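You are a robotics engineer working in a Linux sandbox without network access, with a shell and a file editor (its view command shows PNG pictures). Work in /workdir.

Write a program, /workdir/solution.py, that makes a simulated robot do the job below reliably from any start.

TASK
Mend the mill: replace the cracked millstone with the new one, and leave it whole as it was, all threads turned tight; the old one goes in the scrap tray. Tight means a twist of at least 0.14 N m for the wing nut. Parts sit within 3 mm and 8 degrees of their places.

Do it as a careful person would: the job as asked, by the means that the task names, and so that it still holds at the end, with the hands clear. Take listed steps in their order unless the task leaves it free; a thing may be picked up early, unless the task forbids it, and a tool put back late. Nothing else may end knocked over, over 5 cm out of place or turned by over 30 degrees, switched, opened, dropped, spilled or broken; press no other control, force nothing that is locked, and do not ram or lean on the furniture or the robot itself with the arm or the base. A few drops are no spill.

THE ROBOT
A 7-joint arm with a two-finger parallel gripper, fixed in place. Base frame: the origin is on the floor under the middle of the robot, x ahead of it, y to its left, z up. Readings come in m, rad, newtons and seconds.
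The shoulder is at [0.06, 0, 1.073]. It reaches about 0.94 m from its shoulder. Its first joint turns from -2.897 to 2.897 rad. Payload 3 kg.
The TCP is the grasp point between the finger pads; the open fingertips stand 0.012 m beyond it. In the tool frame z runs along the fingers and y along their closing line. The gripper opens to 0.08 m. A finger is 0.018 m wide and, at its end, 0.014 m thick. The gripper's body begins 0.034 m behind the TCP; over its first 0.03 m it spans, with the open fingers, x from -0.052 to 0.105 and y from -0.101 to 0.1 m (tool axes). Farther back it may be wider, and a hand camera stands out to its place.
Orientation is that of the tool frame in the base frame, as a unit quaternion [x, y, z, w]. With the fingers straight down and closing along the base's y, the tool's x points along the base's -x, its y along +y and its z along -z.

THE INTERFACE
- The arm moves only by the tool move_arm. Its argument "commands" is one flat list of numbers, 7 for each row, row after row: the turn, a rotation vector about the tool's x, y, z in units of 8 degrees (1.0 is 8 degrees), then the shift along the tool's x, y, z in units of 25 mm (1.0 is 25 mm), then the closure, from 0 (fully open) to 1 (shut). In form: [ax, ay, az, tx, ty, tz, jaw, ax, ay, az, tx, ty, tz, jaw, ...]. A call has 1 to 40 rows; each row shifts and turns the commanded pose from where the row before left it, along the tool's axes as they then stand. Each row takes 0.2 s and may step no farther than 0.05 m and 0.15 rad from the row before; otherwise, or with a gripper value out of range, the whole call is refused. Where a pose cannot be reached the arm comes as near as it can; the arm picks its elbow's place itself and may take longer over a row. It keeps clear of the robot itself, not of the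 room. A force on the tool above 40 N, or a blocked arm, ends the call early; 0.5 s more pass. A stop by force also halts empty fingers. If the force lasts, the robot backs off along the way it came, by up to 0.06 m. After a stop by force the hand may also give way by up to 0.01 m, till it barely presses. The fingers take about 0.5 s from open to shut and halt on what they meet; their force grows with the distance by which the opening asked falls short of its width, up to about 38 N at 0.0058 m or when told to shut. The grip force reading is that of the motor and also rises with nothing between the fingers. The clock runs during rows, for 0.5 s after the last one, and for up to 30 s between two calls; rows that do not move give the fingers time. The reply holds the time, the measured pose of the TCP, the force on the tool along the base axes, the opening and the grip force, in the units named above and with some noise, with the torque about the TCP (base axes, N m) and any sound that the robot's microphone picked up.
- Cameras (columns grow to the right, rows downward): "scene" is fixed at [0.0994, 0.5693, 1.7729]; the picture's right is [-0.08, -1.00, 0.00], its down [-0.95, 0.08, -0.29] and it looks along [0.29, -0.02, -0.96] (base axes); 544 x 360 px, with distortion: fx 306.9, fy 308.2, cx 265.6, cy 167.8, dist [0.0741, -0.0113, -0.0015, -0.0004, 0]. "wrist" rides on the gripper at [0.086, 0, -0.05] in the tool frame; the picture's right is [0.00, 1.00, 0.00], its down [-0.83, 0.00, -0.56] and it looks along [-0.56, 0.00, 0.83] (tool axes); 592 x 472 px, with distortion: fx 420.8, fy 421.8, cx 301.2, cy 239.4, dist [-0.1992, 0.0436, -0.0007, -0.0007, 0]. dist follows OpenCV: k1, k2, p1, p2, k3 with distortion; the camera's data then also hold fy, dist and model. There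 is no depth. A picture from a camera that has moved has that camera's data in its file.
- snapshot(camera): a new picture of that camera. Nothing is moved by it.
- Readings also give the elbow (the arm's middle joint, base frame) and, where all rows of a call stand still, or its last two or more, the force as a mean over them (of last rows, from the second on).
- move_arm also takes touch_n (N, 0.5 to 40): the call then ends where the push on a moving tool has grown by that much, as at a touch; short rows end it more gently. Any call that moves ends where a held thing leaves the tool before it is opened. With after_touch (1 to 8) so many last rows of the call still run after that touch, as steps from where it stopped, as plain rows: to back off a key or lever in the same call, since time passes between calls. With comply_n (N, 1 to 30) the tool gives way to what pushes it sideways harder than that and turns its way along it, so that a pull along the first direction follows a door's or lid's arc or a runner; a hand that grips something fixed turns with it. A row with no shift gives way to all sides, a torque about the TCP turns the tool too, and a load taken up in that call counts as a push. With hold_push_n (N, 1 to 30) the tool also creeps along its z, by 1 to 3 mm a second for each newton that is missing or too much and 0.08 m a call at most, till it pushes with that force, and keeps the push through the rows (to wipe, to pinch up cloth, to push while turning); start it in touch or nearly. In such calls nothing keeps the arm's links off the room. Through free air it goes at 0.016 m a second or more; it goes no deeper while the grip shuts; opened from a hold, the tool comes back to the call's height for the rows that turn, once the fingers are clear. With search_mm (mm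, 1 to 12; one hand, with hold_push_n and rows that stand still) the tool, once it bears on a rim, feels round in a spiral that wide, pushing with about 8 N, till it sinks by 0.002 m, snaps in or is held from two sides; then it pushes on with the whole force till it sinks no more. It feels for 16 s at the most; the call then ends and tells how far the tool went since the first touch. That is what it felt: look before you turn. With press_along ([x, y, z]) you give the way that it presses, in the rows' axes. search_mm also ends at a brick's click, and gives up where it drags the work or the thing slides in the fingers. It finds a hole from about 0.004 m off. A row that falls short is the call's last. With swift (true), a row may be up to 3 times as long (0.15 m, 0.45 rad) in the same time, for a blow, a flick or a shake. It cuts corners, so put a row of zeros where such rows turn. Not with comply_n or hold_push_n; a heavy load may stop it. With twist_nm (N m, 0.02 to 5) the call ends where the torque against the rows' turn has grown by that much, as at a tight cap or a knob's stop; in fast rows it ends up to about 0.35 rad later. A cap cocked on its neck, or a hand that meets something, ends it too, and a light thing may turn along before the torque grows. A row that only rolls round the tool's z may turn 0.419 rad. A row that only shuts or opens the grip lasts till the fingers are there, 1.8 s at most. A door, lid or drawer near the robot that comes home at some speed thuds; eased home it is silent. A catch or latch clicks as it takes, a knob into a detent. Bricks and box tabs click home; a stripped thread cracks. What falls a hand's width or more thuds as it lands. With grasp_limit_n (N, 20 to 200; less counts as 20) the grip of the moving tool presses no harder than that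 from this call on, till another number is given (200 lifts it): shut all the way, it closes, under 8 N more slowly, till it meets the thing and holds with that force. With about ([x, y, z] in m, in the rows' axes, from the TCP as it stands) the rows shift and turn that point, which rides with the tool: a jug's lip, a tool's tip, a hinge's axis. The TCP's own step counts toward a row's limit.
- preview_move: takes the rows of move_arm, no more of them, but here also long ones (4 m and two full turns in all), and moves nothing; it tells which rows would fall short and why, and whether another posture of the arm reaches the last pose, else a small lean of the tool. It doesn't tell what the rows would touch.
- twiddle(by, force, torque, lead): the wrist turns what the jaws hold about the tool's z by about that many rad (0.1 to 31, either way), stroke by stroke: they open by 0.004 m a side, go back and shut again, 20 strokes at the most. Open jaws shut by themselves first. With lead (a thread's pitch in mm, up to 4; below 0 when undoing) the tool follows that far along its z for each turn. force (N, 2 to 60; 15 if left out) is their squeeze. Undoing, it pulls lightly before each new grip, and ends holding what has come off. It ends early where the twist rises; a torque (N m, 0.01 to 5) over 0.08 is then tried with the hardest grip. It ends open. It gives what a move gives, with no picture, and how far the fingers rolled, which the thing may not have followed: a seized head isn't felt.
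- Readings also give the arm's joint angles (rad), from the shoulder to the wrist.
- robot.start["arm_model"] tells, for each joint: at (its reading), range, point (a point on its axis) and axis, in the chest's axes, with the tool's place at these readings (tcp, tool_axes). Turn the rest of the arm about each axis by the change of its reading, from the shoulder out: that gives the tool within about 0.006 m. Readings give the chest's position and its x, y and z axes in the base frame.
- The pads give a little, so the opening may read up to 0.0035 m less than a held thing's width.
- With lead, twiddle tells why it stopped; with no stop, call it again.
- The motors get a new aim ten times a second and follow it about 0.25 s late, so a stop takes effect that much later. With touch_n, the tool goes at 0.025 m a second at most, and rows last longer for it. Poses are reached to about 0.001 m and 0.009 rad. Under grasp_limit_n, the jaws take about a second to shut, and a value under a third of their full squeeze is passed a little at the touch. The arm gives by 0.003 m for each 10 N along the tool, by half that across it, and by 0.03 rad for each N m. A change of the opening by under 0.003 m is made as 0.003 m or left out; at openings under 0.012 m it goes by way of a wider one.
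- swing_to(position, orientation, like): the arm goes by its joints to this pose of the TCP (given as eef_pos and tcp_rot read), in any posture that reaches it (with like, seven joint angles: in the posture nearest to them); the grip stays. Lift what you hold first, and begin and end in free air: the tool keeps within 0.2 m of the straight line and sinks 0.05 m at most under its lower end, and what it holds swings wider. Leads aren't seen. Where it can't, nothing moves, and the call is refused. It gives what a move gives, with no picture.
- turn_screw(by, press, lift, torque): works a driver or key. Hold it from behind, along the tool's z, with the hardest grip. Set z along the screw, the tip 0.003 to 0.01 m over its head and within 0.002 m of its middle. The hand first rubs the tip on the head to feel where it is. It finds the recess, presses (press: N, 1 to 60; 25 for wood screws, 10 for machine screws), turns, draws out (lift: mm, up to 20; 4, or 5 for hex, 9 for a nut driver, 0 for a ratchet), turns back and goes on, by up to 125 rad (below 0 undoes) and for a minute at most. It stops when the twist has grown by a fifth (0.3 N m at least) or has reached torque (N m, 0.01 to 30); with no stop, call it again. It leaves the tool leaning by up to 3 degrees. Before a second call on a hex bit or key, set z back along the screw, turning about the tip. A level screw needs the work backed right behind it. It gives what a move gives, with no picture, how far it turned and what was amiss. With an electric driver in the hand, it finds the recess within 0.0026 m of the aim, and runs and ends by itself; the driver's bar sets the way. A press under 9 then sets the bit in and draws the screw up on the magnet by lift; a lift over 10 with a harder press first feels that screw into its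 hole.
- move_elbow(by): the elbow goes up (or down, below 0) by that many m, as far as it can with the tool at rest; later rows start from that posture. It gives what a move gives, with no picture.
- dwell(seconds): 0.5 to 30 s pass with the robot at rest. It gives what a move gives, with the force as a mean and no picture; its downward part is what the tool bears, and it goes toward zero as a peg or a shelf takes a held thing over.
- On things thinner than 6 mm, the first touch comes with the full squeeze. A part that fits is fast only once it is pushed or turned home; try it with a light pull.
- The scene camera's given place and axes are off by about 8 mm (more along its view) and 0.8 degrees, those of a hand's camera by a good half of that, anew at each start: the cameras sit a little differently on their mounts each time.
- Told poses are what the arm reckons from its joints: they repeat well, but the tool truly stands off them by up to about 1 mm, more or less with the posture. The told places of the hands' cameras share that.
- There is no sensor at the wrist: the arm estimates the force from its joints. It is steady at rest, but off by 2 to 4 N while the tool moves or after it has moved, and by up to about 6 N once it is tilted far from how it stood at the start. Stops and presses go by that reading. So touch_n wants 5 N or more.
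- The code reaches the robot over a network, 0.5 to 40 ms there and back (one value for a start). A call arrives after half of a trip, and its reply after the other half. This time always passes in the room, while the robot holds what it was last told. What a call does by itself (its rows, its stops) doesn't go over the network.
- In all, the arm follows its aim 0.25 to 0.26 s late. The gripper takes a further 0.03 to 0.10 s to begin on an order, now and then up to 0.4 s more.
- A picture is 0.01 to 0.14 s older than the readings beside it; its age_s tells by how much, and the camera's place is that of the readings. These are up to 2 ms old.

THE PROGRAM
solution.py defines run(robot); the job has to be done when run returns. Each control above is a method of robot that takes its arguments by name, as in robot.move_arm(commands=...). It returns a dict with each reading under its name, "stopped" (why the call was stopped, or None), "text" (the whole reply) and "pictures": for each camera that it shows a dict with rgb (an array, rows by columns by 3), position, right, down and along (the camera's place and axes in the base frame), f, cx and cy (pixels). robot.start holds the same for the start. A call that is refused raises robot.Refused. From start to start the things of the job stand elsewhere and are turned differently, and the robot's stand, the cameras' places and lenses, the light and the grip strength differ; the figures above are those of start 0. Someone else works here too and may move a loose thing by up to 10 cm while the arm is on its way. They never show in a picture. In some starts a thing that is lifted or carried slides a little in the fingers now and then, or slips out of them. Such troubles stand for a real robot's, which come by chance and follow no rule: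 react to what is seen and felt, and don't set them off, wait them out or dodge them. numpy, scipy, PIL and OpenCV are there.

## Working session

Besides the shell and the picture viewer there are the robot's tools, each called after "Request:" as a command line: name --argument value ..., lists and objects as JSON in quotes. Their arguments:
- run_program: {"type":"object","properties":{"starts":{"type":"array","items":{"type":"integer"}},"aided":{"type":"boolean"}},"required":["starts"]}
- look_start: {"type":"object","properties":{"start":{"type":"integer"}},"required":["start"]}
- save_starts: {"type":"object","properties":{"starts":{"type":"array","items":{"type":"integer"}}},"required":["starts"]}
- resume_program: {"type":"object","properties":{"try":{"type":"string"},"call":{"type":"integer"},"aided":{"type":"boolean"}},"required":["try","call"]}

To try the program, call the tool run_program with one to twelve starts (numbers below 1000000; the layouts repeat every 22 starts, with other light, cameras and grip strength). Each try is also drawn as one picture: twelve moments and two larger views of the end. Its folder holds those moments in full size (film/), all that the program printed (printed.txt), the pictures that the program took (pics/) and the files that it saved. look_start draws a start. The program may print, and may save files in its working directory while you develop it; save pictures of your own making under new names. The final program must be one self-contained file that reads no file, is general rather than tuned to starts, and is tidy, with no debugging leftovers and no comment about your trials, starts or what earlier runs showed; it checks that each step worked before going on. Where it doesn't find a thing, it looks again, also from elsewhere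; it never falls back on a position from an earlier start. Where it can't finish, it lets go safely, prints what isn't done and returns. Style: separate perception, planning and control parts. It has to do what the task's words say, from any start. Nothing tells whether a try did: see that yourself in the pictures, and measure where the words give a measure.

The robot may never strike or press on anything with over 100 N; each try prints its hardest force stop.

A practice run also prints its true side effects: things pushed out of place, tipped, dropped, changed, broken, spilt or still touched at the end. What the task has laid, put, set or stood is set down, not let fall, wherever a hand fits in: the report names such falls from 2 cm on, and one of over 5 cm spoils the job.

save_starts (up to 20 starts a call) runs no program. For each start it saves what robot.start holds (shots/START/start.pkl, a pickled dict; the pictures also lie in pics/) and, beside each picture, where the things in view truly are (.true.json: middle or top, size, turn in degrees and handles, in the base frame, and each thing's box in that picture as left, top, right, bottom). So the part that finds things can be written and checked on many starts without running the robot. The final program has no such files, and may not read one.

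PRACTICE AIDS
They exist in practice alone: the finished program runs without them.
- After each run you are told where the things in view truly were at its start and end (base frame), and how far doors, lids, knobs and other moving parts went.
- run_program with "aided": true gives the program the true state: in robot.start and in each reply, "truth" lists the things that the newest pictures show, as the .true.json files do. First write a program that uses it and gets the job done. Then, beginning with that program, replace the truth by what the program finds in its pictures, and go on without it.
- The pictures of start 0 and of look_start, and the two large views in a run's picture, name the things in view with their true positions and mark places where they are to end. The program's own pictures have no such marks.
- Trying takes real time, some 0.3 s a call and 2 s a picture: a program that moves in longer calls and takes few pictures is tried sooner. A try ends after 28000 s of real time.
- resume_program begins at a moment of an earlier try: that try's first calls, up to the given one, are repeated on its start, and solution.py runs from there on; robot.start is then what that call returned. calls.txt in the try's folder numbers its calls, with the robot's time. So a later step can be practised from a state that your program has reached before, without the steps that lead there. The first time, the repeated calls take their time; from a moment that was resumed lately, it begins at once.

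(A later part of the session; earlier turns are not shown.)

View /workdir/runs/036_start1/film.png

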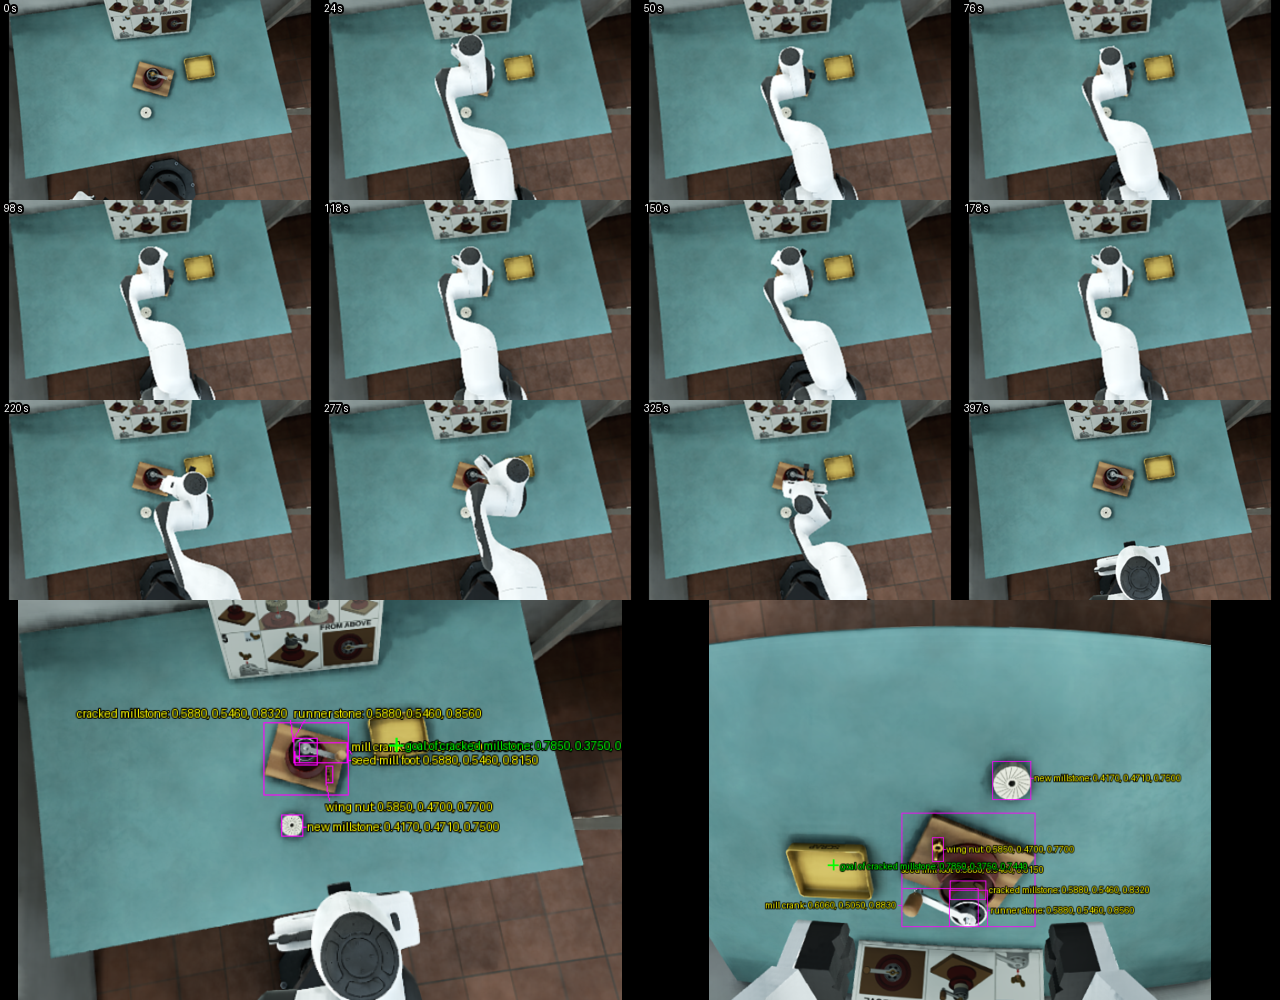

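```bash
cd /workdir && wc -l src/*.py && cat src/10_geometry.py src/20_shape.py src/25_parts.py
```

```text
  112 src/10_geometry.py
  100 src/20_shape.py
  231 src/25_parts.py
  263 src/30_view.py
   84 src/35_find.py
  118 src/38_eyes.py
   63 src/40_kinematics.py
  191 src/45_planner.py
   57 src/50_arm.py
  225 src/60_handler.py
  103 src/65_nut.py
  156 src/70_job.py
 1703 total
"""Mend the seed mill: take it apart, scrap the cracked stone and rebuild it with the new one."""
import collections
import functools
import itertools

import cv2
import numpy as np
from scipy.spatial import ConvexHull
from scipy.spatial.transform import Rotation

rad = np.radians
UP = np.array([0.0, 0.0, 1.0])

TABLE = 0.74            # height of the table top; heights on the mill count from it
SPINDLE_TIP = 0.150
THREAD_TOP = 0.144      # the nut's underside stands this high where its thread takes
KEY = 0.005             # a part that misses its key rides about this much over its seat
PITCH = 0.00125
CRANK_LEAD = rad(7)     # the crank is set ahead by this much, as the nut drags it back on its way down
CRANK_DROOP = rad(12)   # the crank tips by this much while no nut holds it down
OPEN = 0.08             # the gripper's widest opening
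LEANS = rad([-33, 52])   # between these the hand's body stays clear of the table
SHOULDER = np.array([0.06, 0.0, 0.0])


class Setback(Exception):
    """Something did not go as planned; the step looks again and starts over."""


# ---------------------------------------------------------------- geometry

def turn(vector):
    return Rotation.from_rotvec(vector).as_matrix()


def turn_vector(matrix):
    return Rotation.from_matrix(matrix).as_rotvec()


def frame(position=(0, 0, 0), axes=np.eye(3)):
    pose = np.eye(4)
    pose[:3, :3], pose[:3, 3] = axes, position
    return pose


def tool_pose(reading):
    return frame(reading['eef_pos'], Rotation.from_quat(reading['tcp_rot']).as_matrix())


def upright(position, yaw):
    return frame(position, turn(UP * yaw))


def invert(pose):
    return frame(-pose[:3, :3].T @ pose[:3, 3], pose[:3, :3].T)


def carry(pose, points):
    return np.asarray(points) @ pose[:3, :3].T + pose[:3, 3]


def shifted(pose, shift):
    return frame(pose[:3, 3] + shift, pose[:3, :3])


def turned(pose, vector, centre):
    """The pose after a turn about a point, both given in the base frame."""
    return frame(centre, turn(vector)) @ frame(-np.asarray(centre)) @ pose


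def yaw_of(pose):
    return np.arctan2(pose[1, 0], pose[0, 0])


def tilt_of(pose):
    return np.arccos(np.clip(pose[2, 2], -1, 1))


def wrap(angle, period=2 * np.pi):
    return (angle + period / 2) % period - period / 2


def bearing(point):
    return np.arctan2(point[..., 1] - SHOULDER[1], point[..., 0] - SHOULDER[0])


def heading(angle):
    return np.stack([np.cos(angle), np.sin(angle), np.zeros_like(angle, dtype=float)], -1)


def length(vector):
    return np.linalg.norm(vector, axis=-1)


def apart(first, second):
    """The level distance between points."""
    return length((first - second)[..., :2])


def pose_error(pose, guess):
    return np.r_[pose[:3, 3] - guess[:3, 3], turn_vector(pose[:3, :3] @ guess[:3, :3].T)]


def hand(yaw, lean=0.0):
    """Tool axes with x toward yaw and the fingers down; a lean tips them toward yaw."""
    return turn(UP * yaw) @ np.diag([1.0, -1.0, -1.0]) @ turn([0, lean, 0])


def nudged(pose, change):
    return frame(pose[:3, 3] + change[:3], turn(change[3:]) @ pose[:3, :3])


# ---------------------------------------------------------------- shapes of the things

class Shape:
    """A rigid thing as the edges that a picture shows of it and the convex solids that fill it.

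    Edges run anticlockwise seen from above; their sign says whether the inner side is the
    brighter (1) or the darker (-1) one, or that this is unknown (0).
    """

    def __init__(self, spacing):
        self.spacing = spacing
        self.marks = np.zeros((0, 7))
        self.cones = []
        self.solids = []

    def line(self, start, end, sign=0):
        start, end = np.array(start, float), np.array(end, float)
        count = max(2, int(length(end - start) / self.spacing))
        points = start + np.outer((np.arange(count) + 0.5) / count, end - start)
        self._mark(points, np.tile((end - start) / length(end - start), (count, 1)), sign)

    def loop(self, corners, sign=0):
        for start, end in zip(corners, np.roll(corners, -1, 0)):
            self.line(start, end, sign)

    def ring(self, radius, z, sign=0, centre=(0, 0)):
        count = max(12, int(2 * np.pi * radius / self.spacing))
        angles = np.arange(count) * 2 * np.pi / count
        self._mark(radius * heading(angles) + [*centre, z], heading(angles + np.pi / 2), sign)

    def cone(self, low_radius, low, high_radius, high, centre=(0, 0), outline=True):
        around = heading(np.arange(24) * np.pi / 12)
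        self.solid(np.vstack([low_radius * around + [*centre, low], high_radius * around + [*centre, high]]))
        if outline:
            self.cones.append((low_radius, low, high_radius, high, np.array([*centre, 0.0])))

    def block(self, low, high):
        self.solid(np.array(list(itertools.product(*zip(low, high)))))

    def solid(self, corners):
        planes = np.unique(np.round(ConvexHull(corners).equations, 6), axis=0)
        self.solids.append((corners, planes))

    def add(self, other, z):
        """Take in another shape that stands z higher."""
        self.marks = np.vstack([self.marks, other.marks + np.eye(7)[2] * z])
        self.cones += [(first, low + z, second, high + z, centre) for first, low, second, high, centre in other.cones]
        for corners, _ in other.solids:
            self.solid(corners + z * UP)

    def _mark(self, points, tangents, sign):
        self.marks = np.vstack([self.marks, np.column_stack([points, tangents, np.full(len(points), sign)])])

    def edges(self, eye):
        """Edge samples (point, tangent, sign), with the outlines of round parts as seen from eye."""
        marks = [self.marks]
        for low_radius, low, high_radius, high, centre in self.cones:
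            away = eye - centre
            radius = low_radius + (high_radius - low_radius) * (away[2] - low) / (high - low)
            if abs(radius) >= length(away[:2]):
                continue
            count = max(2, int((high - low) / self.spacing))
            for side in (-1, 1):
                out = heading(np.arctan2(away[1], away[0]) + side * np.arccos(radius / length(away[:2])))
                run = (high_radius - low_radius) * out + (high - low) * UP
                points = centre + low_radius * out + low * UP + np.outer((np.arange(count) + 0.5) / count, run)
                marks.append(np.column_stack([points, np.tile([*run / length(run), 0], (count, 1))]))
        return np.vstack(marks)

    def hides(self, points, eye, margin):
        """Which points lie behind the solids, grown by margin; all in the shape's own frame."""
        hidden = np.zeros(len(points), bool)
        for _, planes in self.solids:
            start = points @ planes[:, :3].T + planes[:, 3] - margin
            rate = (eye - points) @ planes[:, :3].T + 1e-12
            crossing = -start / rate
            enter = np.where(rate < 0, crossing, 0).max(1).clip(0)
            leave = np.where(rate > 0, crossing, 1).min(1).clip(None, 1)
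            hidden |= enter < leave
        return hidden

    def distance(self, points):
        """A lower bound of each point's distance from the solids, below zero inside them."""
        return np.min([(points @ planes[:, :3].T + planes[:, 3]).max(-1) for _, planes in self.solids], 0)

    def corners(self):
        return np.vstack([corners for corners, _ in self.solids])

    def skin(self, spacing):
        """Points spread over the solids' faces."""
        shares = np.array([(a, b, 30 - a - b) for a in range(31) for b in range(31 - a)]) / 30
        points = np.vstack([shares @ corners[face] for corners, _ in self.solids
                            for face in ConvexHull(corners).simplices])
        return points[np.unique(np.round(points / spacing), axis=0, return_index=True)[1]]


def rectangle(half_x, half_y, z):
    return np.array([[half_x, half_y, z], [-half_x, half_y, z], [-half_x, -half_y, z], [half_x, -half_y, z]])


def foot_shape():
    shape = Shape(0.004)
    shape.block([-0.0997, -0.0746, 0], [0.0997, 0.0746, 0.016])
    shape.loop(rectangle(0.0997, 0.0746, 0.0155), 1)
    shape.cone(0.0578, 0.022, 0.024, 0.040, outline=False)
    shape.ring(0.0578, 0.022, -1)
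    shape.cone(0.044, 0.058, 0.0488, 0.0735, outline=False)
    shape.ring(0.0488, 0.0735)
    shape.ring(0.0457, 0.0735, -1)
    shape.cone(0.021, 0.030, 0.021, 0.082, outline=False)
    shape.ring(0.021, 0.082, 1)
    shape.cone(0.004, 0.087, 0.004, SPINDLE_TIP - 0.001)
    shape.ring(0.003, SPINDLE_TIP, 1)
    return shape


def stone_shape(grooved):
    shape = Shape(0.002)
    shape.cone(0.0288, 0, 0.0288, 0.02)
    shape.ring(0.0288, 0)
    shape.ring(0.0288, 0.02)
    if grooved:
        for angle in rad(np.arange(-1.7, 358, 20)):
            for y, sign in ((0.0066, 1), (0.0055, -1)):
                shape.line(*carry(upright(0.02 * UP, angle), [[0.0075, y, 0], [0.026, y, 0]]), sign)
    return shape


def runner_shape():
    shape = Shape(0.002)
    shape.cone(0.029, 0, 0.029, 0.022)
    shape.cone(0.009, 0.022, 0.009, 0.028, outline=False)
    shape.ring(0.029, 0)
    shape.ring(0.029, 0.026)
    shape.ring(0.0261, 0.026, -1)
    for angle in rad(np.arange(0, 360, 60)):
        shape.ring(0.0044, 0.0218, -1, 0.0174 * heading(angle)[:2])
    return shape


def crank_shape():
    shape, knob = Shape(0.0015), (0.0857, 0)
    shape.cone(0.014, 0, 0.014, 0.0118)
    shape.ring(0.014, 0)
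    shape.ring(0.014, 0.0118)
    shape.ring(0.0058, 0.0118)
    shape.block([0, -0.007, 0.0075], [0.093, 0.007, 0.0115])
    for y, z in itertools.product((-0.007, 0.007), (0.0077, 0.0113)):
        shape.line([0.014, y, z], [0.08, y, z])
    shape.ring(0.0055, 0, centre=knob)
    shape.cone(0.0055, 0, 0.0055, 0.0075, knob)
    shape.cone(0.0065, 0.0115, 0.0117, 0.021, knob)
    shape.cone(0.0117, 0.021, 0.0117, 0.044, knob)
    shape.cone(0.0117, 0.044, 0.008, 0.048, knob, outline=False)
    return shape


def nut_shape():
    shape = Shape(0.0012)
    shape.cone(0.009, 0, 0.009, 0.012)
    shape.ring(0.009, 0)
    shape.ring(0.009, 0.012)
    shape.ring(0.0049, 0.012, -1)
    wing = 0.001 * np.array([[7.2, 12], [10.8, 22], [13.5, 24.2], [18.4, 23.6], [20.6, 21], [20.4, 12], [18, 9], [9, 4.5]])
    for side in (-1, 1):
        faces = [np.array([[side * x, y, z] for x, z in wing]) for y in (-0.00195, 0.00195)]
        shape.solid(np.vstack(faces))
        for face in faces:
            for start, end in zip(face, face[1:]):
                shape.line(start, end)
    return shape


def tray_shape():
    shape = Shape(0.005)
    shape.block([-0.075, -0.06, 0], [0.075, 0.06, 0.004])
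    for side in (-1, 1):
        shape.block([side * 0.072, -0.06, 0], [side * 0.075, 0.06, 0.025])
        shape.block([-0.075, side * 0.057, 0], [0.075, side * 0.06, 0.025])
    shape.loop(rectangle(0.0746, 0.0596, 0.0246), 1)
    shape.loop(rectangle(0.0722, 0.0572, 0.0249), -1)
    shape.loop(rectangle(0.0746, 0.0596, 0.001))
    return shape


def leaflet_shape():
    """The sheet leans back from the middle of its lower edge, toward y."""
    shape = Shape(0.008)
    sheet = np.array([[-0.211, 0, 0.002], [0.211, 0, 0.002], [0.211, 0.15, 0.265], [-0.211, 0.15, 0.265]])
    shape.solid(np.vstack([sheet, [[-0.211, 0.19, 0], [0.211, 0.19, 0]]]))
    shape.loop(sheet)
    return shape


@functools.lru_cache(maxsize=None)
def finger_shape(gap):
    shape = Shape(0.002)
    for side in (-1, 1):
        tip = [[x, side * (gap / 2 + y), z] for x in (-0.009, 0.009) for y in (0, 0.0145) for z in (-0.005, 0.011)]
        root = [[x, side * (gap / 2 + y), -0.034] for x in (-0.011, 0.011) for y in (0.010, 0.032)]
        shape.solid(np.array(tip))
        shape.solid(np.array(tip[::2] + root))
    return shape


def palm_shape():
    shape = Shape(0.01)
    shape.solid(np.vstack([rectangle(0.022, 0.102, -0.034), rectangle(0.032, 0.104, -0.06), rectangle(0.032, 0.104, -0.1)]))
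    shape.cone(0.052, -0.2, 0.052, -0.046)
    camera = (0.03, -0.04), (0.07, -0.04), (0.106, -0.059), (0.106, -0.09), (0.03, -0.09)
    shape.solid(np.array([[x, y, z] for x, z in camera for y in (-0.022, 0.022)]))
    return shape


Grasp = collections.namedtuple('Grasp', 'tool opening width cost', defaults=[0.0])


class Thing:
    """Something on the table: what is known of its kind, and its pose when it was last seen.

    colour is the one by which it is spotted; that colour covers about area (m^2) around spot.
    symmetry is the turn about its axis after which it looks the same; lying lists how it can rest
    when it has fallen over, as a roll about its x axis after a turn about its own axis (degrees).
    """

    def __init__(self, name, shape, colour, area, spot, symmetry, lying=()):
        self.name, self.shape, self.colour, self.area = name, shape, colour, area
        self.spot, self.symmetry = np.array(spot, float), rad(symmetry)
        self.rests = [self.resting(frame(axes=turn([roll, 0, 0]) @ turn(UP * spin)), 0)
                      for roll, spin in rad([(0, 0), *lying])]
        self.pose, self.seen = np.eye(4), False

    @property
    def position(self):
        return self.pose[:3, 3]

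    @property
    def middle(self):
        return carry(self.pose, self.spot)

    def resting(self, pose, floor):
        """The pose, raised or lowered till the thing's lowest point is at the floor's height."""
        return shifted(pose, UP * (floor - carry(pose, self.shape.corners())[:, 2].min()))


class Part(Thing):
    """A thing that goes on the spindle, at the height seat.

    Its grasps, given in its own frame, serve while it stands. Otherwise the fingers may close
    along the y axis of any of its pinches, at any lean, and leaning the hand back rights it.
    play lists turns (vectors, in degrees) that it may take between the shut fingers.
    """

    def __init__(self, name, seat, grasps, pinches, *looks, play=np.zeros((1, 3)), **more):
        super().__init__(name, *looks, **more)
        self.seat, self.grasps, self.pinches, self.play = seat, grasps, pinches, rad(play)


class World:
    """All things of the job, and which part the hand holds at which pose in the tool's frame."""

    def __init__(self):
        by_rim = [Grasp(frame(0.016 * UP, hand(yaw, rad(45))), OPEN, 0.0575) for yaw in rad(np.arange(0, 360, 10))]
        by_arm = [Grasp(frame([0.047, 0, 0.0145], hand(np.pi, -lean)), 0.036, 0.0132, 2 * lean) for lean in rad([0, 13, 26])]
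        by_hub = [Grasp(frame(0.016 * UP, hand(yaw)), 0.06, 0.0168) for yaw in (0, np.pi)]
        across = [Grasp(frame(0.012 * UP, hand(yaw)), OPEN, 0.0575) for yaw in rad(np.arange(0, 180, 30))]
        arm_and_knob = [Grasp(frame([0.047, 0, 0.0095]), 0.048, 0.0132),
                        Grasp(frame([0.0857, 0, 0.0325], hand(np.pi / 2)), 0.042, 0.0225)]
        any_side = [Grasp(frame(0.009 * UP), 0.044, 0.0168), Grasp(frame(0.0165 * UP, hand(np.pi / 2)), 0.058, 0.039),
                    Grasp(frame(0.009 * UP, turn([np.pi / 2, 0, 0])), 0.044, 0.014)]
        self.mill = Thing('mill', foot_shape(), 'tan', 0.03, [0, 0, 0.016], 180)
        self.tray = Thing('scrap tray', tray_shape(), 'yellow', 0.02, [0, 0, 0.015], 180)
        self.leaflet = Thing('leaflet', leaflet_shape(), 'white', 0.13, [0, 0, 0], 360)
        self.old = Part('cracked stone', 0.082, by_rim, across, stone_shape(False), 'tan', 0.003, [0, 0, 0.01], 10,
                        lying=[(90, 0)])
        self.new = Part('new stone', 0.082, by_rim, across, stone_shape(True), 'white', 0.003, [0, 0, 0.012], 20,
                        lying=[(90, 0), (90, 10), (180, 0)], play=np.outer([-7, 0, 7], UP))
        self.runner = Part('runner', 0.102, by_rim, across, runner_shape(), 'grey', 0.003, [0, 0, 0.014], 60,
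                           lying=[(90, 0), (90, 20), (90, 40), (180, 0)], play=np.outer([-10, 0, 10], UP))
        self.crank = Part('crank', 0.124, by_arm, arm_and_knob, crank_shape(), 'white', 0.0016, [0.03, 0, 0.01], 360,
                          lying=[(-90, -1.5), (90, 1.5), (158, 90)], play=np.outer([-9, -4, 0, 4, 9], [0, 1, 0]))
        self.nut = Part('wing nut', 0.136, by_hub, any_side, nut_shape(), 'yellow', 0.0006, [0, 0, 0.012], 180,
                        lying=[(90, 0), (90, -18), (90, 18), (120, 0), (180, 0)], play=np.outer(range(-24, 25, 8), UP))
        self.stack = [self.old, self.runner, self.crank, self.nut]
        self.parts = [self.new, *self.stack]
        self.held, self.grip = None, None

    def whole_mill(self):
        """The mill as one thing, with its stack of parts on it."""
        shape = foot_shape()
        for part in self.stack:
            shape.add(part.shape, part.seat)
        return Thing('mill', shape, self.mill.colour, self.mill.area, self.mill.spot, 360)

    def standing(self):
        return [thing for thing in (self.mill, self.tray, self.leaflet, *self.parts)
                if thing.seen and thing is not self.held]

    def bodies(self, *without):
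        return [(thing.shape, thing.pose) for thing in self.standing() if thing not in without]

    def on_spindle(self, height, yaw):
        return upright(self.mill.position + height * UP, yaw)

    def height(self, part):
        """How high a part's underside stands on the spindle."""
        return part.position[2] - self.mill.position[2]

    def mounted(self):
        """The parts that are on the spindle, or were when last seen."""
        return [part for part in self.parts if part is not self.held
                and apart(part.position, self.mill.position) < 0.008 and part.position[2] > TABLE + 0.07]

    def scrapped(self):
        return self.floor(self.old.middle, self.old) == TABLE + 0.004 and self.old.middle[2] < TABLE + 0.04

    def floor(self, point, thing, margin=0.0):
        """The height of what bears a thing at or below this point: the mill's bowl or board, the tray or the table."""
        for bearer, half_size, height in ((self.mill, 0.045, 0.062), (self.mill, [0.1, 0.075], 0.016),
                                          (self.tray, [0.075, 0.06], 0.004)):
            x, y, z = carry(invert(bearer.pose), point)
            if thing in self.parts and bearer.seen and np.all(np.abs([x, y]) - margin < half_size) and z > height - 0.02:
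                return TABLE + height
        return TABLE


def drooping(pose, angle):
    """The pose of the crank once it has tipped over the rim of the runner's boss by this angle."""
    return turned(pose, angle * pose[:3, 1], carry(pose, [0.013, 0, 0.006]))
```

```bash
cd /workdir && cat src/30_view.py src/35_find.py src/38_eyes.py
```

```text
# ---------------------------------------------------------------- perception

def camera_pose(picture):
    axes = np.column_stack([picture['right'], picture['down'], picture['along']])
    return frame(picture['position'], turn(turn_vector(axes)))


def chroma(rgb):
    logs = np.log(rgb.astype(np.float32) + 6)
    return logs[..., [0, 2]] - logs[..., [1]]


def commonest_chroma(rgb):
    values = chroma(cv2.blur(rgb, (5, 5)))[::3, ::3].reshape(-1, 2)
    counts, first, second = np.histogram2d(*values.T, bins=60, range=[[-1.5, 1.5]] * 2)
    row, column = np.unravel_index(cv2.blur(counts, (3, 3)).argmax(), counts.shape)
    return np.array([first[row], second[column]]) + 0.025


class Mount:
    """How the hand camera sits on the tool: as told, and the correction found by calibration."""

    def __init__(self, told):
        self.told = told
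        self.correction = np.eye(4)


class View:
    """One picture of the hand camera, with its colours scaled so that the table is (1, 1, 1)."""

    def __init__(self, picture, mount, table_chroma, gap):
        self.mount = mount
        self.told = camera_pose(picture)
        self.tool = self.told @ invert(mount.told)
        self.fingers = finger_shape(round(gap, 3))
        self.focal = np.array([picture['f'], picture['fy']])
        self.centre = np.array([picture['cx'], picture['cy']])
        self.lens = np.array(picture['dist'], float)
        rgb = np.asarray(picture['rgb'])
        self.size = np.array(rgb.shape[1::-1])
        smooth = cv2.GaussianBlur(rgb, (0, 0), 1.2)
        alike = length(chroma(smooth) - table_chroma) < 0.2
        table = np.median(smooth[alike] if alike.sum() > 500 else smooth.reshape(-1, 3), axis=0)
        self.image = cv2.GaussianBlur(rgb.astype(np.float32), (0, 0), 0.6) * np.float32(1 / table[1])
        self.colour = (smooth / table).astype(np.float32)
        self._gradients = {}

    @property
    def camera(self):
        return self.told @ self.mount.correction

    @property
    def eye(self):
        return self.camera[:3, 3]

    def gradients(self, step):
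        """The colour's change across and down the picture, over about step pixels."""
        if step not in self._gradients:
            smooth = cv2.GaussianBlur(self.image, (0, 0), 0.55 * step)
            self._gradients[step] = [cv2.Sobel(smooth, -1, *order, scale=step / 8) for order in ((1, 0), (0, 1))]
        return self._gradients[step]

    def project(self, points):
        """Pixels of base-frame points; those far outside the picture get a place off it."""
        local = carry(invert(self.camera), points)
        depth = np.maximum(local[..., 2], 1e-3)
        x, y = np.clip(local[..., 0] / depth, -1.2, 1.2), np.clip(local[..., 1] / depth, -1.2, 1.2)
        k1, k2, p1, p2, k3 = self.lens
        square = x * x + y * y
        scale = 1 + square * (k1 + square * (k2 + square * k3))
        bent = np.stack([x * scale + 2 * p1 * x * y + p2 * (square + 2 * x * x),
                         y * scale + p1 * (square + 2 * y * y) + 2 * p2 * x * y], -1)
        return bent * self.focal + self.centre

    def on_level(self, pixels, z):
        """Where the rays through these pixels meet the level plane at height z."""
        matrix = np.array([[self.focal[0], 0, self.centre[0]], [0, self.focal[1], self.centre[1]], [0, 0, 1]])
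        flat = cv2.undistortPoints(np.array(pixels, float).reshape(-1, 1, 2), matrix, self.lens)[:, 0]
        rays = np.column_stack([flat, np.ones(len(flat))]) @ self.camera[:3, :3].T
        return self.eye + rays * ((z - self.eye[2]) / np.minimum(rays[:, 2], -1e-3))[:, None]

    def mask(self, colour):
        """The pixels of a colour, judged against that of the table."""
        red, green, blue = np.moveaxis(self.colour + 0.04, -1, 0)
        warm, cold = red / green, blue / green
        return {'table': (warm < 1.22) & (np.abs(cold - 1) < 0.2),
                'tan': (warm > 1.6) & (warm < 2.6) & (cold > 0.5) & (cold < 0.82),
                'yellow': (warm < 2.4) & (cold < 0.56),
                'grey': (warm > 1.25) & (warm < 1.9) & (cold > 0.8),
                'white': (warm > 1.25) & (warm < 1.9) & (cold > 0.76) & (green > 0.75)}[colour]

    def silhouette(self, solids):
        """The pixels that convex solids take up; each is given by its corners in the base frame."""
        cover = np.zeros(self.size[::-1], np.uint8)
        for corners in solids:
            points = corners[:, None] + (corners - corners[:, None]) * np.linspace(0, 0.5, 4)[:, None, None, None]
            points = points[(points - self.eye) @ self.camera[:3, 2] > 0.01]
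            if len(points):
                cv2.fillConvexPoly(cover, cv2.convexHull(self.project(points).astype(np.int32)), 1)
        return cover

    def covered(self, bodies, flat=0.018):
        """The pixels on or near the fingers and these bodies, but for solids that are no higher than flat."""
        solids = [carry(pose, corners) for shape, pose in [(self.fingers, self.tool), *bodies] for corners, _ in shape.solids]
        cover = self.silhouette(corners for corners in solids if corners[:, 2].max() > TABLE + flat)
        return cv2.dilate(cover, np.ones((9, 9))) > 0

    def filled(self, shape, pose):
        """The share of a shape's silhouette that shows neither the table nor the fingers."""
        cover = self.silhouette(carry(pose, corners) for corners, _ in shape.solids) > 0
        return (cover & ~self.mask('table') & ~self.covered([])).sum() / max(cover.sum(), 1)

    def shows(self, mask, points):
        """Which points lie in the picture on the pixels of a mask."""
        pixels = self.project(points)
        inside = self.inside(pixels)
        columns, rows = (pixels * inside[..., None]).round().astype(int).T
        return inside & mask[rows, columns].T

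    def inside(self, pixels, border=3):
        return np.all((pixels > border) & (pixels < self.size - 1 - border), -1)

    def sees(self, points, others=()):
        """Which points lie in the picture and behind neither the fingers nor the other things."""
        seen = self.inside(self.project(points))
        for shape, pose in [(self.fingers, self.tool), *others]:
            back = invert(pose)
            seen[seen] = ~shape.hides(carry(back, points[seen]), carry(back, self.eye), 0.001)
        return seen

    def edges(self, shape, pose, others=()):
        """The visible edge samples of a shape at a pose, in the shape's frame."""
        eye = carry(invert(pose), self.eye)
        marks = shape.edges(eye)
        marks = marks[~shape.hides(marks[:, :3], eye, -0.0005)]
        return marks[self.sees(carry(pose, marks[:, :3]), others)]

    def normals(self, points, tangents):
        """Pixels of edge samples and the unit steps across the edges toward their inner sides."""
        pixels = self.project(points)
        run = self.project(points + 1e-4 * tangents) - pixels
        return pixels, run[..., ::-1] * [1, -1] / (length(run)[..., None] + 1e-9)


def sample(image, pixels):
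    pixels = np.asarray(pixels, np.float32)
    return cv2.remap(image, pixels[..., 0], pixels[..., 1], cv2.INTER_LINEAR, borderMode=cv2.BORDER_REPLICATE)


def contrast(change, signs):
    """How strongly colour steps (last axis) speak for edges of the given signs."""
    return np.where(signs == 0, length(change) / np.sqrt(3), (signs * change.mean(-1)).clip(0))


def match_edges(view, shape, pose, reach, others=()):
    """For each visible edge sample, the step in pixels to the likeliest picture edge within reach.

    Returns the points, the steps, how a point's motion changes its step, and the edges' strengths.
    """
    marks = view.edges(shape, pose, others)
    points = carry(pose, marks[:, :3])
    if len(marks) == 0:
        return points, np.zeros(0), np.zeros((0, 3)), np.zeros(0)
    pixels, normals = view.normals(points, marks[:, 3:6] @ pose[:3, :3].T)
    steps = np.arange(-np.ceil(reach) - 2, np.ceil(reach) + 2.1, 0.5)
    across = pixels[:, None] + steps[:, None] * normals[:, None]
    along = normals[:, None, ::-1] * [1, -1]
    profile = sum(sample(view.image, across + side * along) for side in (-1, 0, 1)) / 3
    strength = contrast(profile[:, 3:] - profile[:, :-3], marks[:, 6:])
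    steps = (steps[3:] + steps[:-3])[1:-1] / 2
    before, here, after = strength[:, :-2], strength[:, 1:-1], strength[:, 2:]
    merit = np.sqrt(here) * np.exp(-(steps / reach) ** 2) * ((here >= before) & (here > after))
    best = np.arange(len(marks)), merit.argmax(1)
    bend = np.minimum(before[best] - 2 * here[best] + after[best], -1e-6)
    offsets = steps[best[1]] + (0.25 * (before[best] - after[best]) / bend).clip(-0.5, 0.5)
    slopes = np.column_stack([((view.project(points + 1e-5 * axis) - pixels) * normals).sum(1) / 1e-5
                              for axis in np.eye(3)])
    return points, offsets, slopes, np.where(merit[best] > 0, (here[best] - 0.015) / 0.04, 0).clip(0, 1)


def edge_weights(offsets, strengths, reach):
    return strengths / (1 + (offsets / (0.35 * reach)) ** 2) ** 2


Sighting = collections.namedtuple('Sighting', 'pose quality evidence information', defaults=(0.0, -np.inf, None))
LIKELY, SURE, PLAIN = 0.52, 0.72, 0.8     # qualities of a sighting


def fit(view, shape, guess, spread, others=(), start=None, reaches=(5, 4, 3, 2, 2)):
    """The pose near guess whose edges lie best on the picture's; its quality is the share that do.

    Its evidence also grows with their number, so that a pose gains nothing by hiding them.
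    spread tells how far the pose may differ: shifts along and turns about the base axes.
    """
    pose, prior = guess if start is None else start, 1 / np.square(spread)
    for reach in reaches:
        points, offsets, slopes, strengths = match_edges(view, shape, pose, reach, others)
        if len(points) < 20:
            return Sighting(pose)
        rates = np.hstack([slopes, np.cross(points - pose[:3, 3], slopes)])
        change = np.zeros(6)
        for _ in range(3):
            weighted = rates.T * edge_weights(offsets - rates @ change, strengths, reach) * 4 / reach ** 2
            information = weighted @ rates + np.diag(prior)
            change = np.linalg.solve(information, weighted @ offsets - prior * pose_error(pose, guess))
        pose = nudged(pose, change)
    quality = float(np.mean(strengths * (np.abs(offsets - rates @ change) < 1.2)))
    return Sighting(pose, quality, (quality - 0.35) * np.sqrt(len(points)), information)


def slide(view, shape, pose, spread, others):
    """Slide a shape's outline over the picture; returns (score, pose) for the places where it matches."""
    marks = view.edges(shape, pose, others)
    if len(marks) < 20:
        return []
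    weight = np.sqrt(len(marks))
    marks = marks[np.linspace(0, len(marks) - 1, min(len(marks), 240)).astype(int)]
    points = carry(pose, marks[:, :3])
    pixels, normals = view.normals(points, marks[:, 3:6] @ pose[:3, :3].T)
    middle = points.mean(0)
    rates = (view.project(middle + 1e-4 * np.eye(3)) - view.project(middle)).T / 1e-4 * spread[:3]
    radius = 2.5 * np.linalg.norm(rates, 2)
    step = int(np.clip(radius / 14, 2, 4))
    axis = np.arange(-(radius // step) - 1, radius // step + 2) * step
    grid = np.stack(np.meshgrid(axis, axis), -1).reshape(-1, 2)
    across, down = (sample(gradient, pixels + grid[:, None]) for gradient in view.gradients(step))
    strength = contrast(across * normals[:, :1] + down * normals[:, 1:], marks[:, 6])
    scores = (weight * (strength / (strength + 0.08) - 0.2).mean(1)).astype(np.float32)
    peaks = np.flatnonzero(scores >= cv2.dilate(scores.reshape(len(axis), -1), np.ones((3, 3))).ravel())
    back = np.linalg.pinv(rates) * np.array(spread[:3])[:, None]
    return [(scores[peak], shifted(pose, back @ grid[peak])) for peak in peaks[np.argsort(-scores[peaks])[:3]]]


def locate(view, shape, guesses, spread, others=(), tries=4):
    """The best sighting of a shape that lies within spread of one of the guessed poses."""
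    best, starts = Sighting(guesses[0]), zip(guesses, guesses)
    for _ in range(2):
        places = [(score, place, guess) for start, guess in starts
                  for score, place in slide(view, shape, start, spread, others)]
        starts = []
        for _, place, guess in sorted(places, key=lambda entry: -entry[0])[:tries]:
            seen = fit(view, shape, guess, spread, others, place)
            if seen.evidence > best.evidence:
                best, starts = seen, [(seen.pose, guess)]
    return best


def calibrate(mount, sightings, guess):
    """Correct the camera's mount so that sightings (view, seen) of one thing agree; returns its pose."""
    information = np.diag(1 / np.square([0.05, 0.05, 0.001, 0.001, 0.001, 1] + [0.005, 0.005, 0.008] + [0.01] * 3))
    pull = -information @ np.r_[np.zeros(6), pose_error(mount.correction, np.eye(4))]
    for view, seen in sightings:
        axes = view.told[:3, :3]
        lever = np.cross(axes.T, seen.pose[:3, 3] - view.eye).T
        rates = np.hstack([np.eye(6), -np.block([[axes, lever], [np.zeros((3, 3)), axes]])])
        weight = np.linalg.inv(np.linalg.inv(seen.information) + np.diag(np.square([0.0003] * 3 + [0.002] * 3)))
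        information += rates.T @ weight @ rates
        pull += rates.T @ weight @ pose_error(seen.pose, guess)
    change = np.linalg.solve(information, pull)
    mount.correction = nudged(mount.correction, change[6:])
    return nudged(guess, change[:6])


def spot(view, thing, bodies):
    """Pixels amid patches that have the thing's colour and about its size, the likeliest first."""
    ground = view.mask('table') | view.mask('tan') | view.mask('yellow')
    height, found = TABLE + thing.spot[2], []
    for flat in (0.018, 0):     # it may lie on a flat body, or touch one of its own colour
        mask = (view.mask(thing.colour) & ~view.covered(bodies, flat)).astype(np.uint8)
        mask = cv2.morphologyEx(cv2.morphologyEx(mask, cv2.MORPH_OPEN, np.ones((3, 3))), cv2.MORPH_CLOSE, np.ones((5, 5)))
        for outline in cv2.findContours(mask, cv2.RETR_EXTERNAL, cv2.CHAIN_APPROX_NONE)[0]:
            moments = cv2.moments(cv2.convexHull(view.on_level(outline[:, 0], height)[:, :2].astype(np.float32)))
            if len(outline) < 12 or not thing.area / 5 < moments['m00'] < thing.area * 5:
                continue
            place = np.array([moments['m10'] / moments['m00'], moments['m01'] / moments['m00'], height])
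            patch = cv2.fillConvexPoly(np.zeros_like(mask), cv2.convexHull(outline), 1)
            around = cv2.dilate(patch, np.ones((19, 19))) > cv2.dilate(patch, np.ones((11, 11)))
            if (around.any() and ground[around].mean() > 0.35 and apart(place, SHOULDER) < 1.0
                    and all(apart(place, other) > 0.01 for _, other in found)):
                found.append((abs(np.log(moments['m00'] / thing.area)) - ground[around].mean(), place))
    return [view.project(place) for _, place in sorted(found, key=lambda entry: entry[0])]


def recognise(view, thing, pixel, floors, bodies):
    """The best sighting of a thing at a pixel from spot: at rest on one of the level floors, or else tumbled."""
    off = 0.004 + 0.06 * np.sqrt(thing.area)

    def sighting(poses, spread, *more):
        middles = np.array([carry(pose, thing.spot) for pose in poses])
        shifts = view.on_level(np.tile(pixel, (len(poses), 1)), middles[:, 2]) - middles
        seen = locate(view, thing.shape, [*map(shifted, poses, shifts), *more], [off, off, *spread], bodies, 6)
        return seen._replace(quality=seen.quality * min(1, view.filled(thing.shape, seen.pose) / 0.6))

    best = Sighting(thing.pose)
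    for rest in thing.rests:
        period, tilt = (thing.symmetry, 0.01) if abs(rest[2, 2]) > 0.99 else (2 * np.pi, 0.03)
        for floor in floors:
            seen = sighting([upright(floor * UP, yaw) @ rest for yaw in np.arange(0, period - 1e-6, rad(10))],
                            [0.001, tilt, tilt, 0.15])
            best = max(best, seen, key=lambda each: each.quality)
        if best.quality > PLAIN:
            return best
    for floor in floors if isinstance(thing, Part) else []:
        tumbled = [thing.resting(frame(axes=axes), floor) for axes in Rotation.random(500, 0).as_matrix()]
        seen = sighting(tumbled, [0.008, 0.2, 0.2, 0.2], best.pose)
        if seen.quality > max(SURE, best.quality + 0.06):
            best = seen
    return best


class Ground:
    """A map of the table top: where the views show it bare, and where they show something else."""

    CELL = 0.006

    def __init__(self, views, bodies):
        self.points = self._grid(1.2) + TABLE * UP
        self.bare, self.taken = np.zeros((2, *self.points.shape[:2]), bool)
        for view in views:
            table = view.mask('table')
            self.bare |= view.shows(table & ~view.covered([]), self.points)
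            self.taken |= view.shows(~table & ~view.covered(bodies), self.points)
        self.taken &= ~self.bare
        self.room = self.CELL * cv2.distanceTransform(cv2.medianBlur(self.bare.astype(np.uint8), 3), cv2.DIST_L2, 5)

    def _grid(self, half_size):
        axis = np.arange(-(half_size // self.CELL), half_size // self.CELL + 1) * self.CELL
        return np.stack([*np.meshgrid(axis, axis), np.zeros((len(axis), len(axis)))], -1)

    def block(self, point):
        """Note that something now lies near this point."""
        self.room = np.minimum(self.room, apart(self.points, point) - 0.06)

    def notch(self, half_width):
        """Where a board of this width stands across the view: (how well it fits, its lower edge's pose)."""
        evidence = self.bare.astype(np.float32) - self.taken
        places = []
        for yaw in rad(np.arange(0, 360, 2)):
            x, y, _ = np.moveaxis(self._grid(half_width + 0.05) @ turn(UP * yaw), -1, 0)
            front, back = (-0.03 < y) & (y < 0), (0 < y) & (y < 0.03)
            within, beside = np.abs(x) < half_width, np.abs(np.abs(x) - half_width - 0.02) < 0.02
            pattern = 1.0 * (within & front) - (within & back) + 4.0 * (beside & back)
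            scores = cv2.filter2D(evidence, -1, pattern / np.abs(pattern).sum())
            places.append((scores.max(), upright(self.points.reshape(-1, 3)[scores.argmax()], yaw)))
        return max(places, key=lambda place: place[0])


class Eyes:
    """Takes pictures with the hand camera and keeps the world's poses up to date from them."""

    def __init__(self, robot, world):
        self.robot, self.world = robot, world
        self.mount = Mount(invert(tool_pose(robot.start)) @ camera_pose(robot.start['pictures']['wrist']))
        self.table_chroma = None

    def scene_bearing(self):
        """The direction in which the fixed camera looks at the table."""
        position, along = camera_pose(self.robot.start['pictures']['scene'])[:3, [3, 2]].T
        return bearing(position + along * (TABLE - position[2]) / along[2])

    def look(self, gap):
        picture = self.robot.snapshot(camera='wrist')['pictures']['wrist']
        if self.table_chroma is None:
            self.table_chroma = commonest_chroma(np.asarray(picture['rgb']))
        view = View(picture, self.mount, self.table_chroma, gap)
        if self.world.held:
            self.world.held.pose = view.tool @ self.world.grip
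        return view

    def others(self, thing):
        """All that can hide the thing, a part in the hand included."""
        held = self.world.held
        return self.world.bodies(thing) + ([(held.shape, held.pose)] if held not in (None, thing) else [])

    def accept(self, thing, seen):
        """Take a good enough sighting as the thing's pose; the mill takes its parts along."""
        if seen.quality < LIKELY:
            return False
        if thing is self.world.mill:
            for part in self.world.mounted():
                part.pose = seen.pose @ invert(thing.pose) @ part.pose
        thing.pose, thing.seen = seen.pose, True
        return True

    def calibrate(self, views, whole):
        """Correct the camera's mount from views of the whole mill, and place the mill and its parts."""
        for size in (0.009, 0.005, 0.002, 0.001):
            sightings = [(view, locate(view, whole.shape, [whole.pose], [size] * 3 + [3 * size] * 3)) for view in views]
            sightings = [(view, seen) for view, seen in sightings if seen.quality >= LIKELY]
            if len(sightings) < 3:
                raise Setback('the mill is not where it was first seen')
            whole.pose = calibrate(self.mount, sightings, whole.pose)
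        if sum(length(seen.pose[:3, 3] - whole.position) < 0.002 for _, seen in sightings) < len(views):
            raise Setback('the views of the mill do not agree')
        mill = self.world.mill
        mill.pose, mill.seen = upright(whole.position, yaw_of(whole.pose)), True
        for part in self.world.stack:
            part.pose, part.seen = self.world.on_spindle(part.seat, yaw_of(mill.pose)), True

    def pick_out(self, views, thing):
        """Look for a thing wherever the views show the table; a sighting in full view counts most."""
        others, best, best_score = self.others(thing), Sighting(thing.pose), 0
        for view in views:
            for pixel in spot(view, thing, others)[:3]:
                if best_score < SURE:
                    ray = view.on_level([pixel] * 3, TABLE + np.array([0.01, 0.03, 0.09]))
                    floors = {self.world.floor(point, thing, margin) for point in ray for margin in (-0.02, 0.02)}
                    seen = recognise(view, thing, pixel, floors, others)
                    score = seen.quality * view.inside(view.project(carry(seen.pose, thing.shape.corners()))).mean()
                    if score > best_score:
                        best, best_score = seen, score
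        if thing is self.world.mill and abs(wrap(yaw_of(best.pose) - yaw_of(thing.pose))) > np.pi / 2:
            best = best._replace(pose=best.pose @ upright(0 * UP, np.pi))
        if thing is self.world.old and tilt_of(best.pose) > np.pi / 2:      # it may go either way up
            best = best._replace(pose=best.pose @ frame(2 * thing.spot, turn([np.pi, 0, 0])))
        return self.accept(thing, best)

    def follow(self, view, thing):
        """Refine the pose of a thing that should still be about where it was; tells whether it is."""
        turns = np.linspace(-1, 1, 11) * min(0.45 * thing.symmetry, rad(20))
        if thing in self.world.mounted():
            heights = {self.world.height(thing), thing.seat}
            turns = np.arange(0, np.pi, rad(10)) if thing is self.world.nut else turns
            return self._on_spindle(view, thing, heights, yaw_of(thing.pose) + turns)
        guesses = [turned(thing.pose, angle * UP, thing.position) for angle in turns]
        steady = thing is self.world.mill
        spread = [0.002, 0.002, 1e-4, 1e-4, 1e-4, 0.02] if steady else [0.004, 0.004, 0.0005, 0.005, 0.005, 0.1]
        return self.accept(thing, locate(view, thing.shape, guesses, spread, self.others(thing)))

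    def _on_spindle(self, view, part, heights, yaws):
        guesses = [self.world.on_spindle(height, yaw) for height in heights for yaw in yaws]
        tilt = 0.005
        if part is self.world.crank:
            guesses, tilt = [drooping(guess, angle) for guess in guesses for angle in rad([1, 6, 12])], 0.04
        spread = [0.001, 0.001, 0.003, tilt, tilt, 0.1]
        return self.accept(part, locate(view, part.shape, guesses, spread, self.others(part), 8))

    def search(self, view, thing):
        """Look for a missing thing: on the spindle if it was near it, and on all that lies below."""
        world = self.world
        if thing in world.parts and apart(thing.position, world.mill.position) < 0.05:
            if not self.follow(view, world.mill):
                self.pick_out([view], world.mill)
            heights = np.arange(thing.seat, SPINDLE_TIP, 0.006)[:3]
            if self._on_spindle(view, thing, heights, np.arange(0, thing.symmetry, rad(8))):
                return True
        return self.pick_out([view], thing)

    def measure_grip(self, view, grasp):
        """Find how the held part sits in the fingers; tells whether it could be seen there."""
        part = self.world.held
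        meant = view.tool @ invert(grasp.tool)
        guesses = [part.pose] + [shifted(turned(meant, meant[:3, :3] @ play, view.tool[:3, 3]), -slid * UP)
                                 for play in part.play for slid in (0, 0.004, 0.008, 0.013, 0.018)]
        seen = locate(view, part.shape, guesses, [0.002, 0.002, 0.002, 0.04, 0.04, 0.1], self.others(part), 8)
        if self.accept(part, seen):
            self.world.grip = invert(view.tool) @ part.pose
        return seen.quality >= LIKELY

    def is_bare(self, view, point):
        """Whether nothing but the table shows around a point on it."""
        around = point + np.vstack([radius * heading(np.arange(24) * np.pi / 12) for radius in (0.02, 0.04, 0.06)])
        return view.shows(~view.mask('table') & ~view.covered(self.others(None)), around).mean() < 0.1
```

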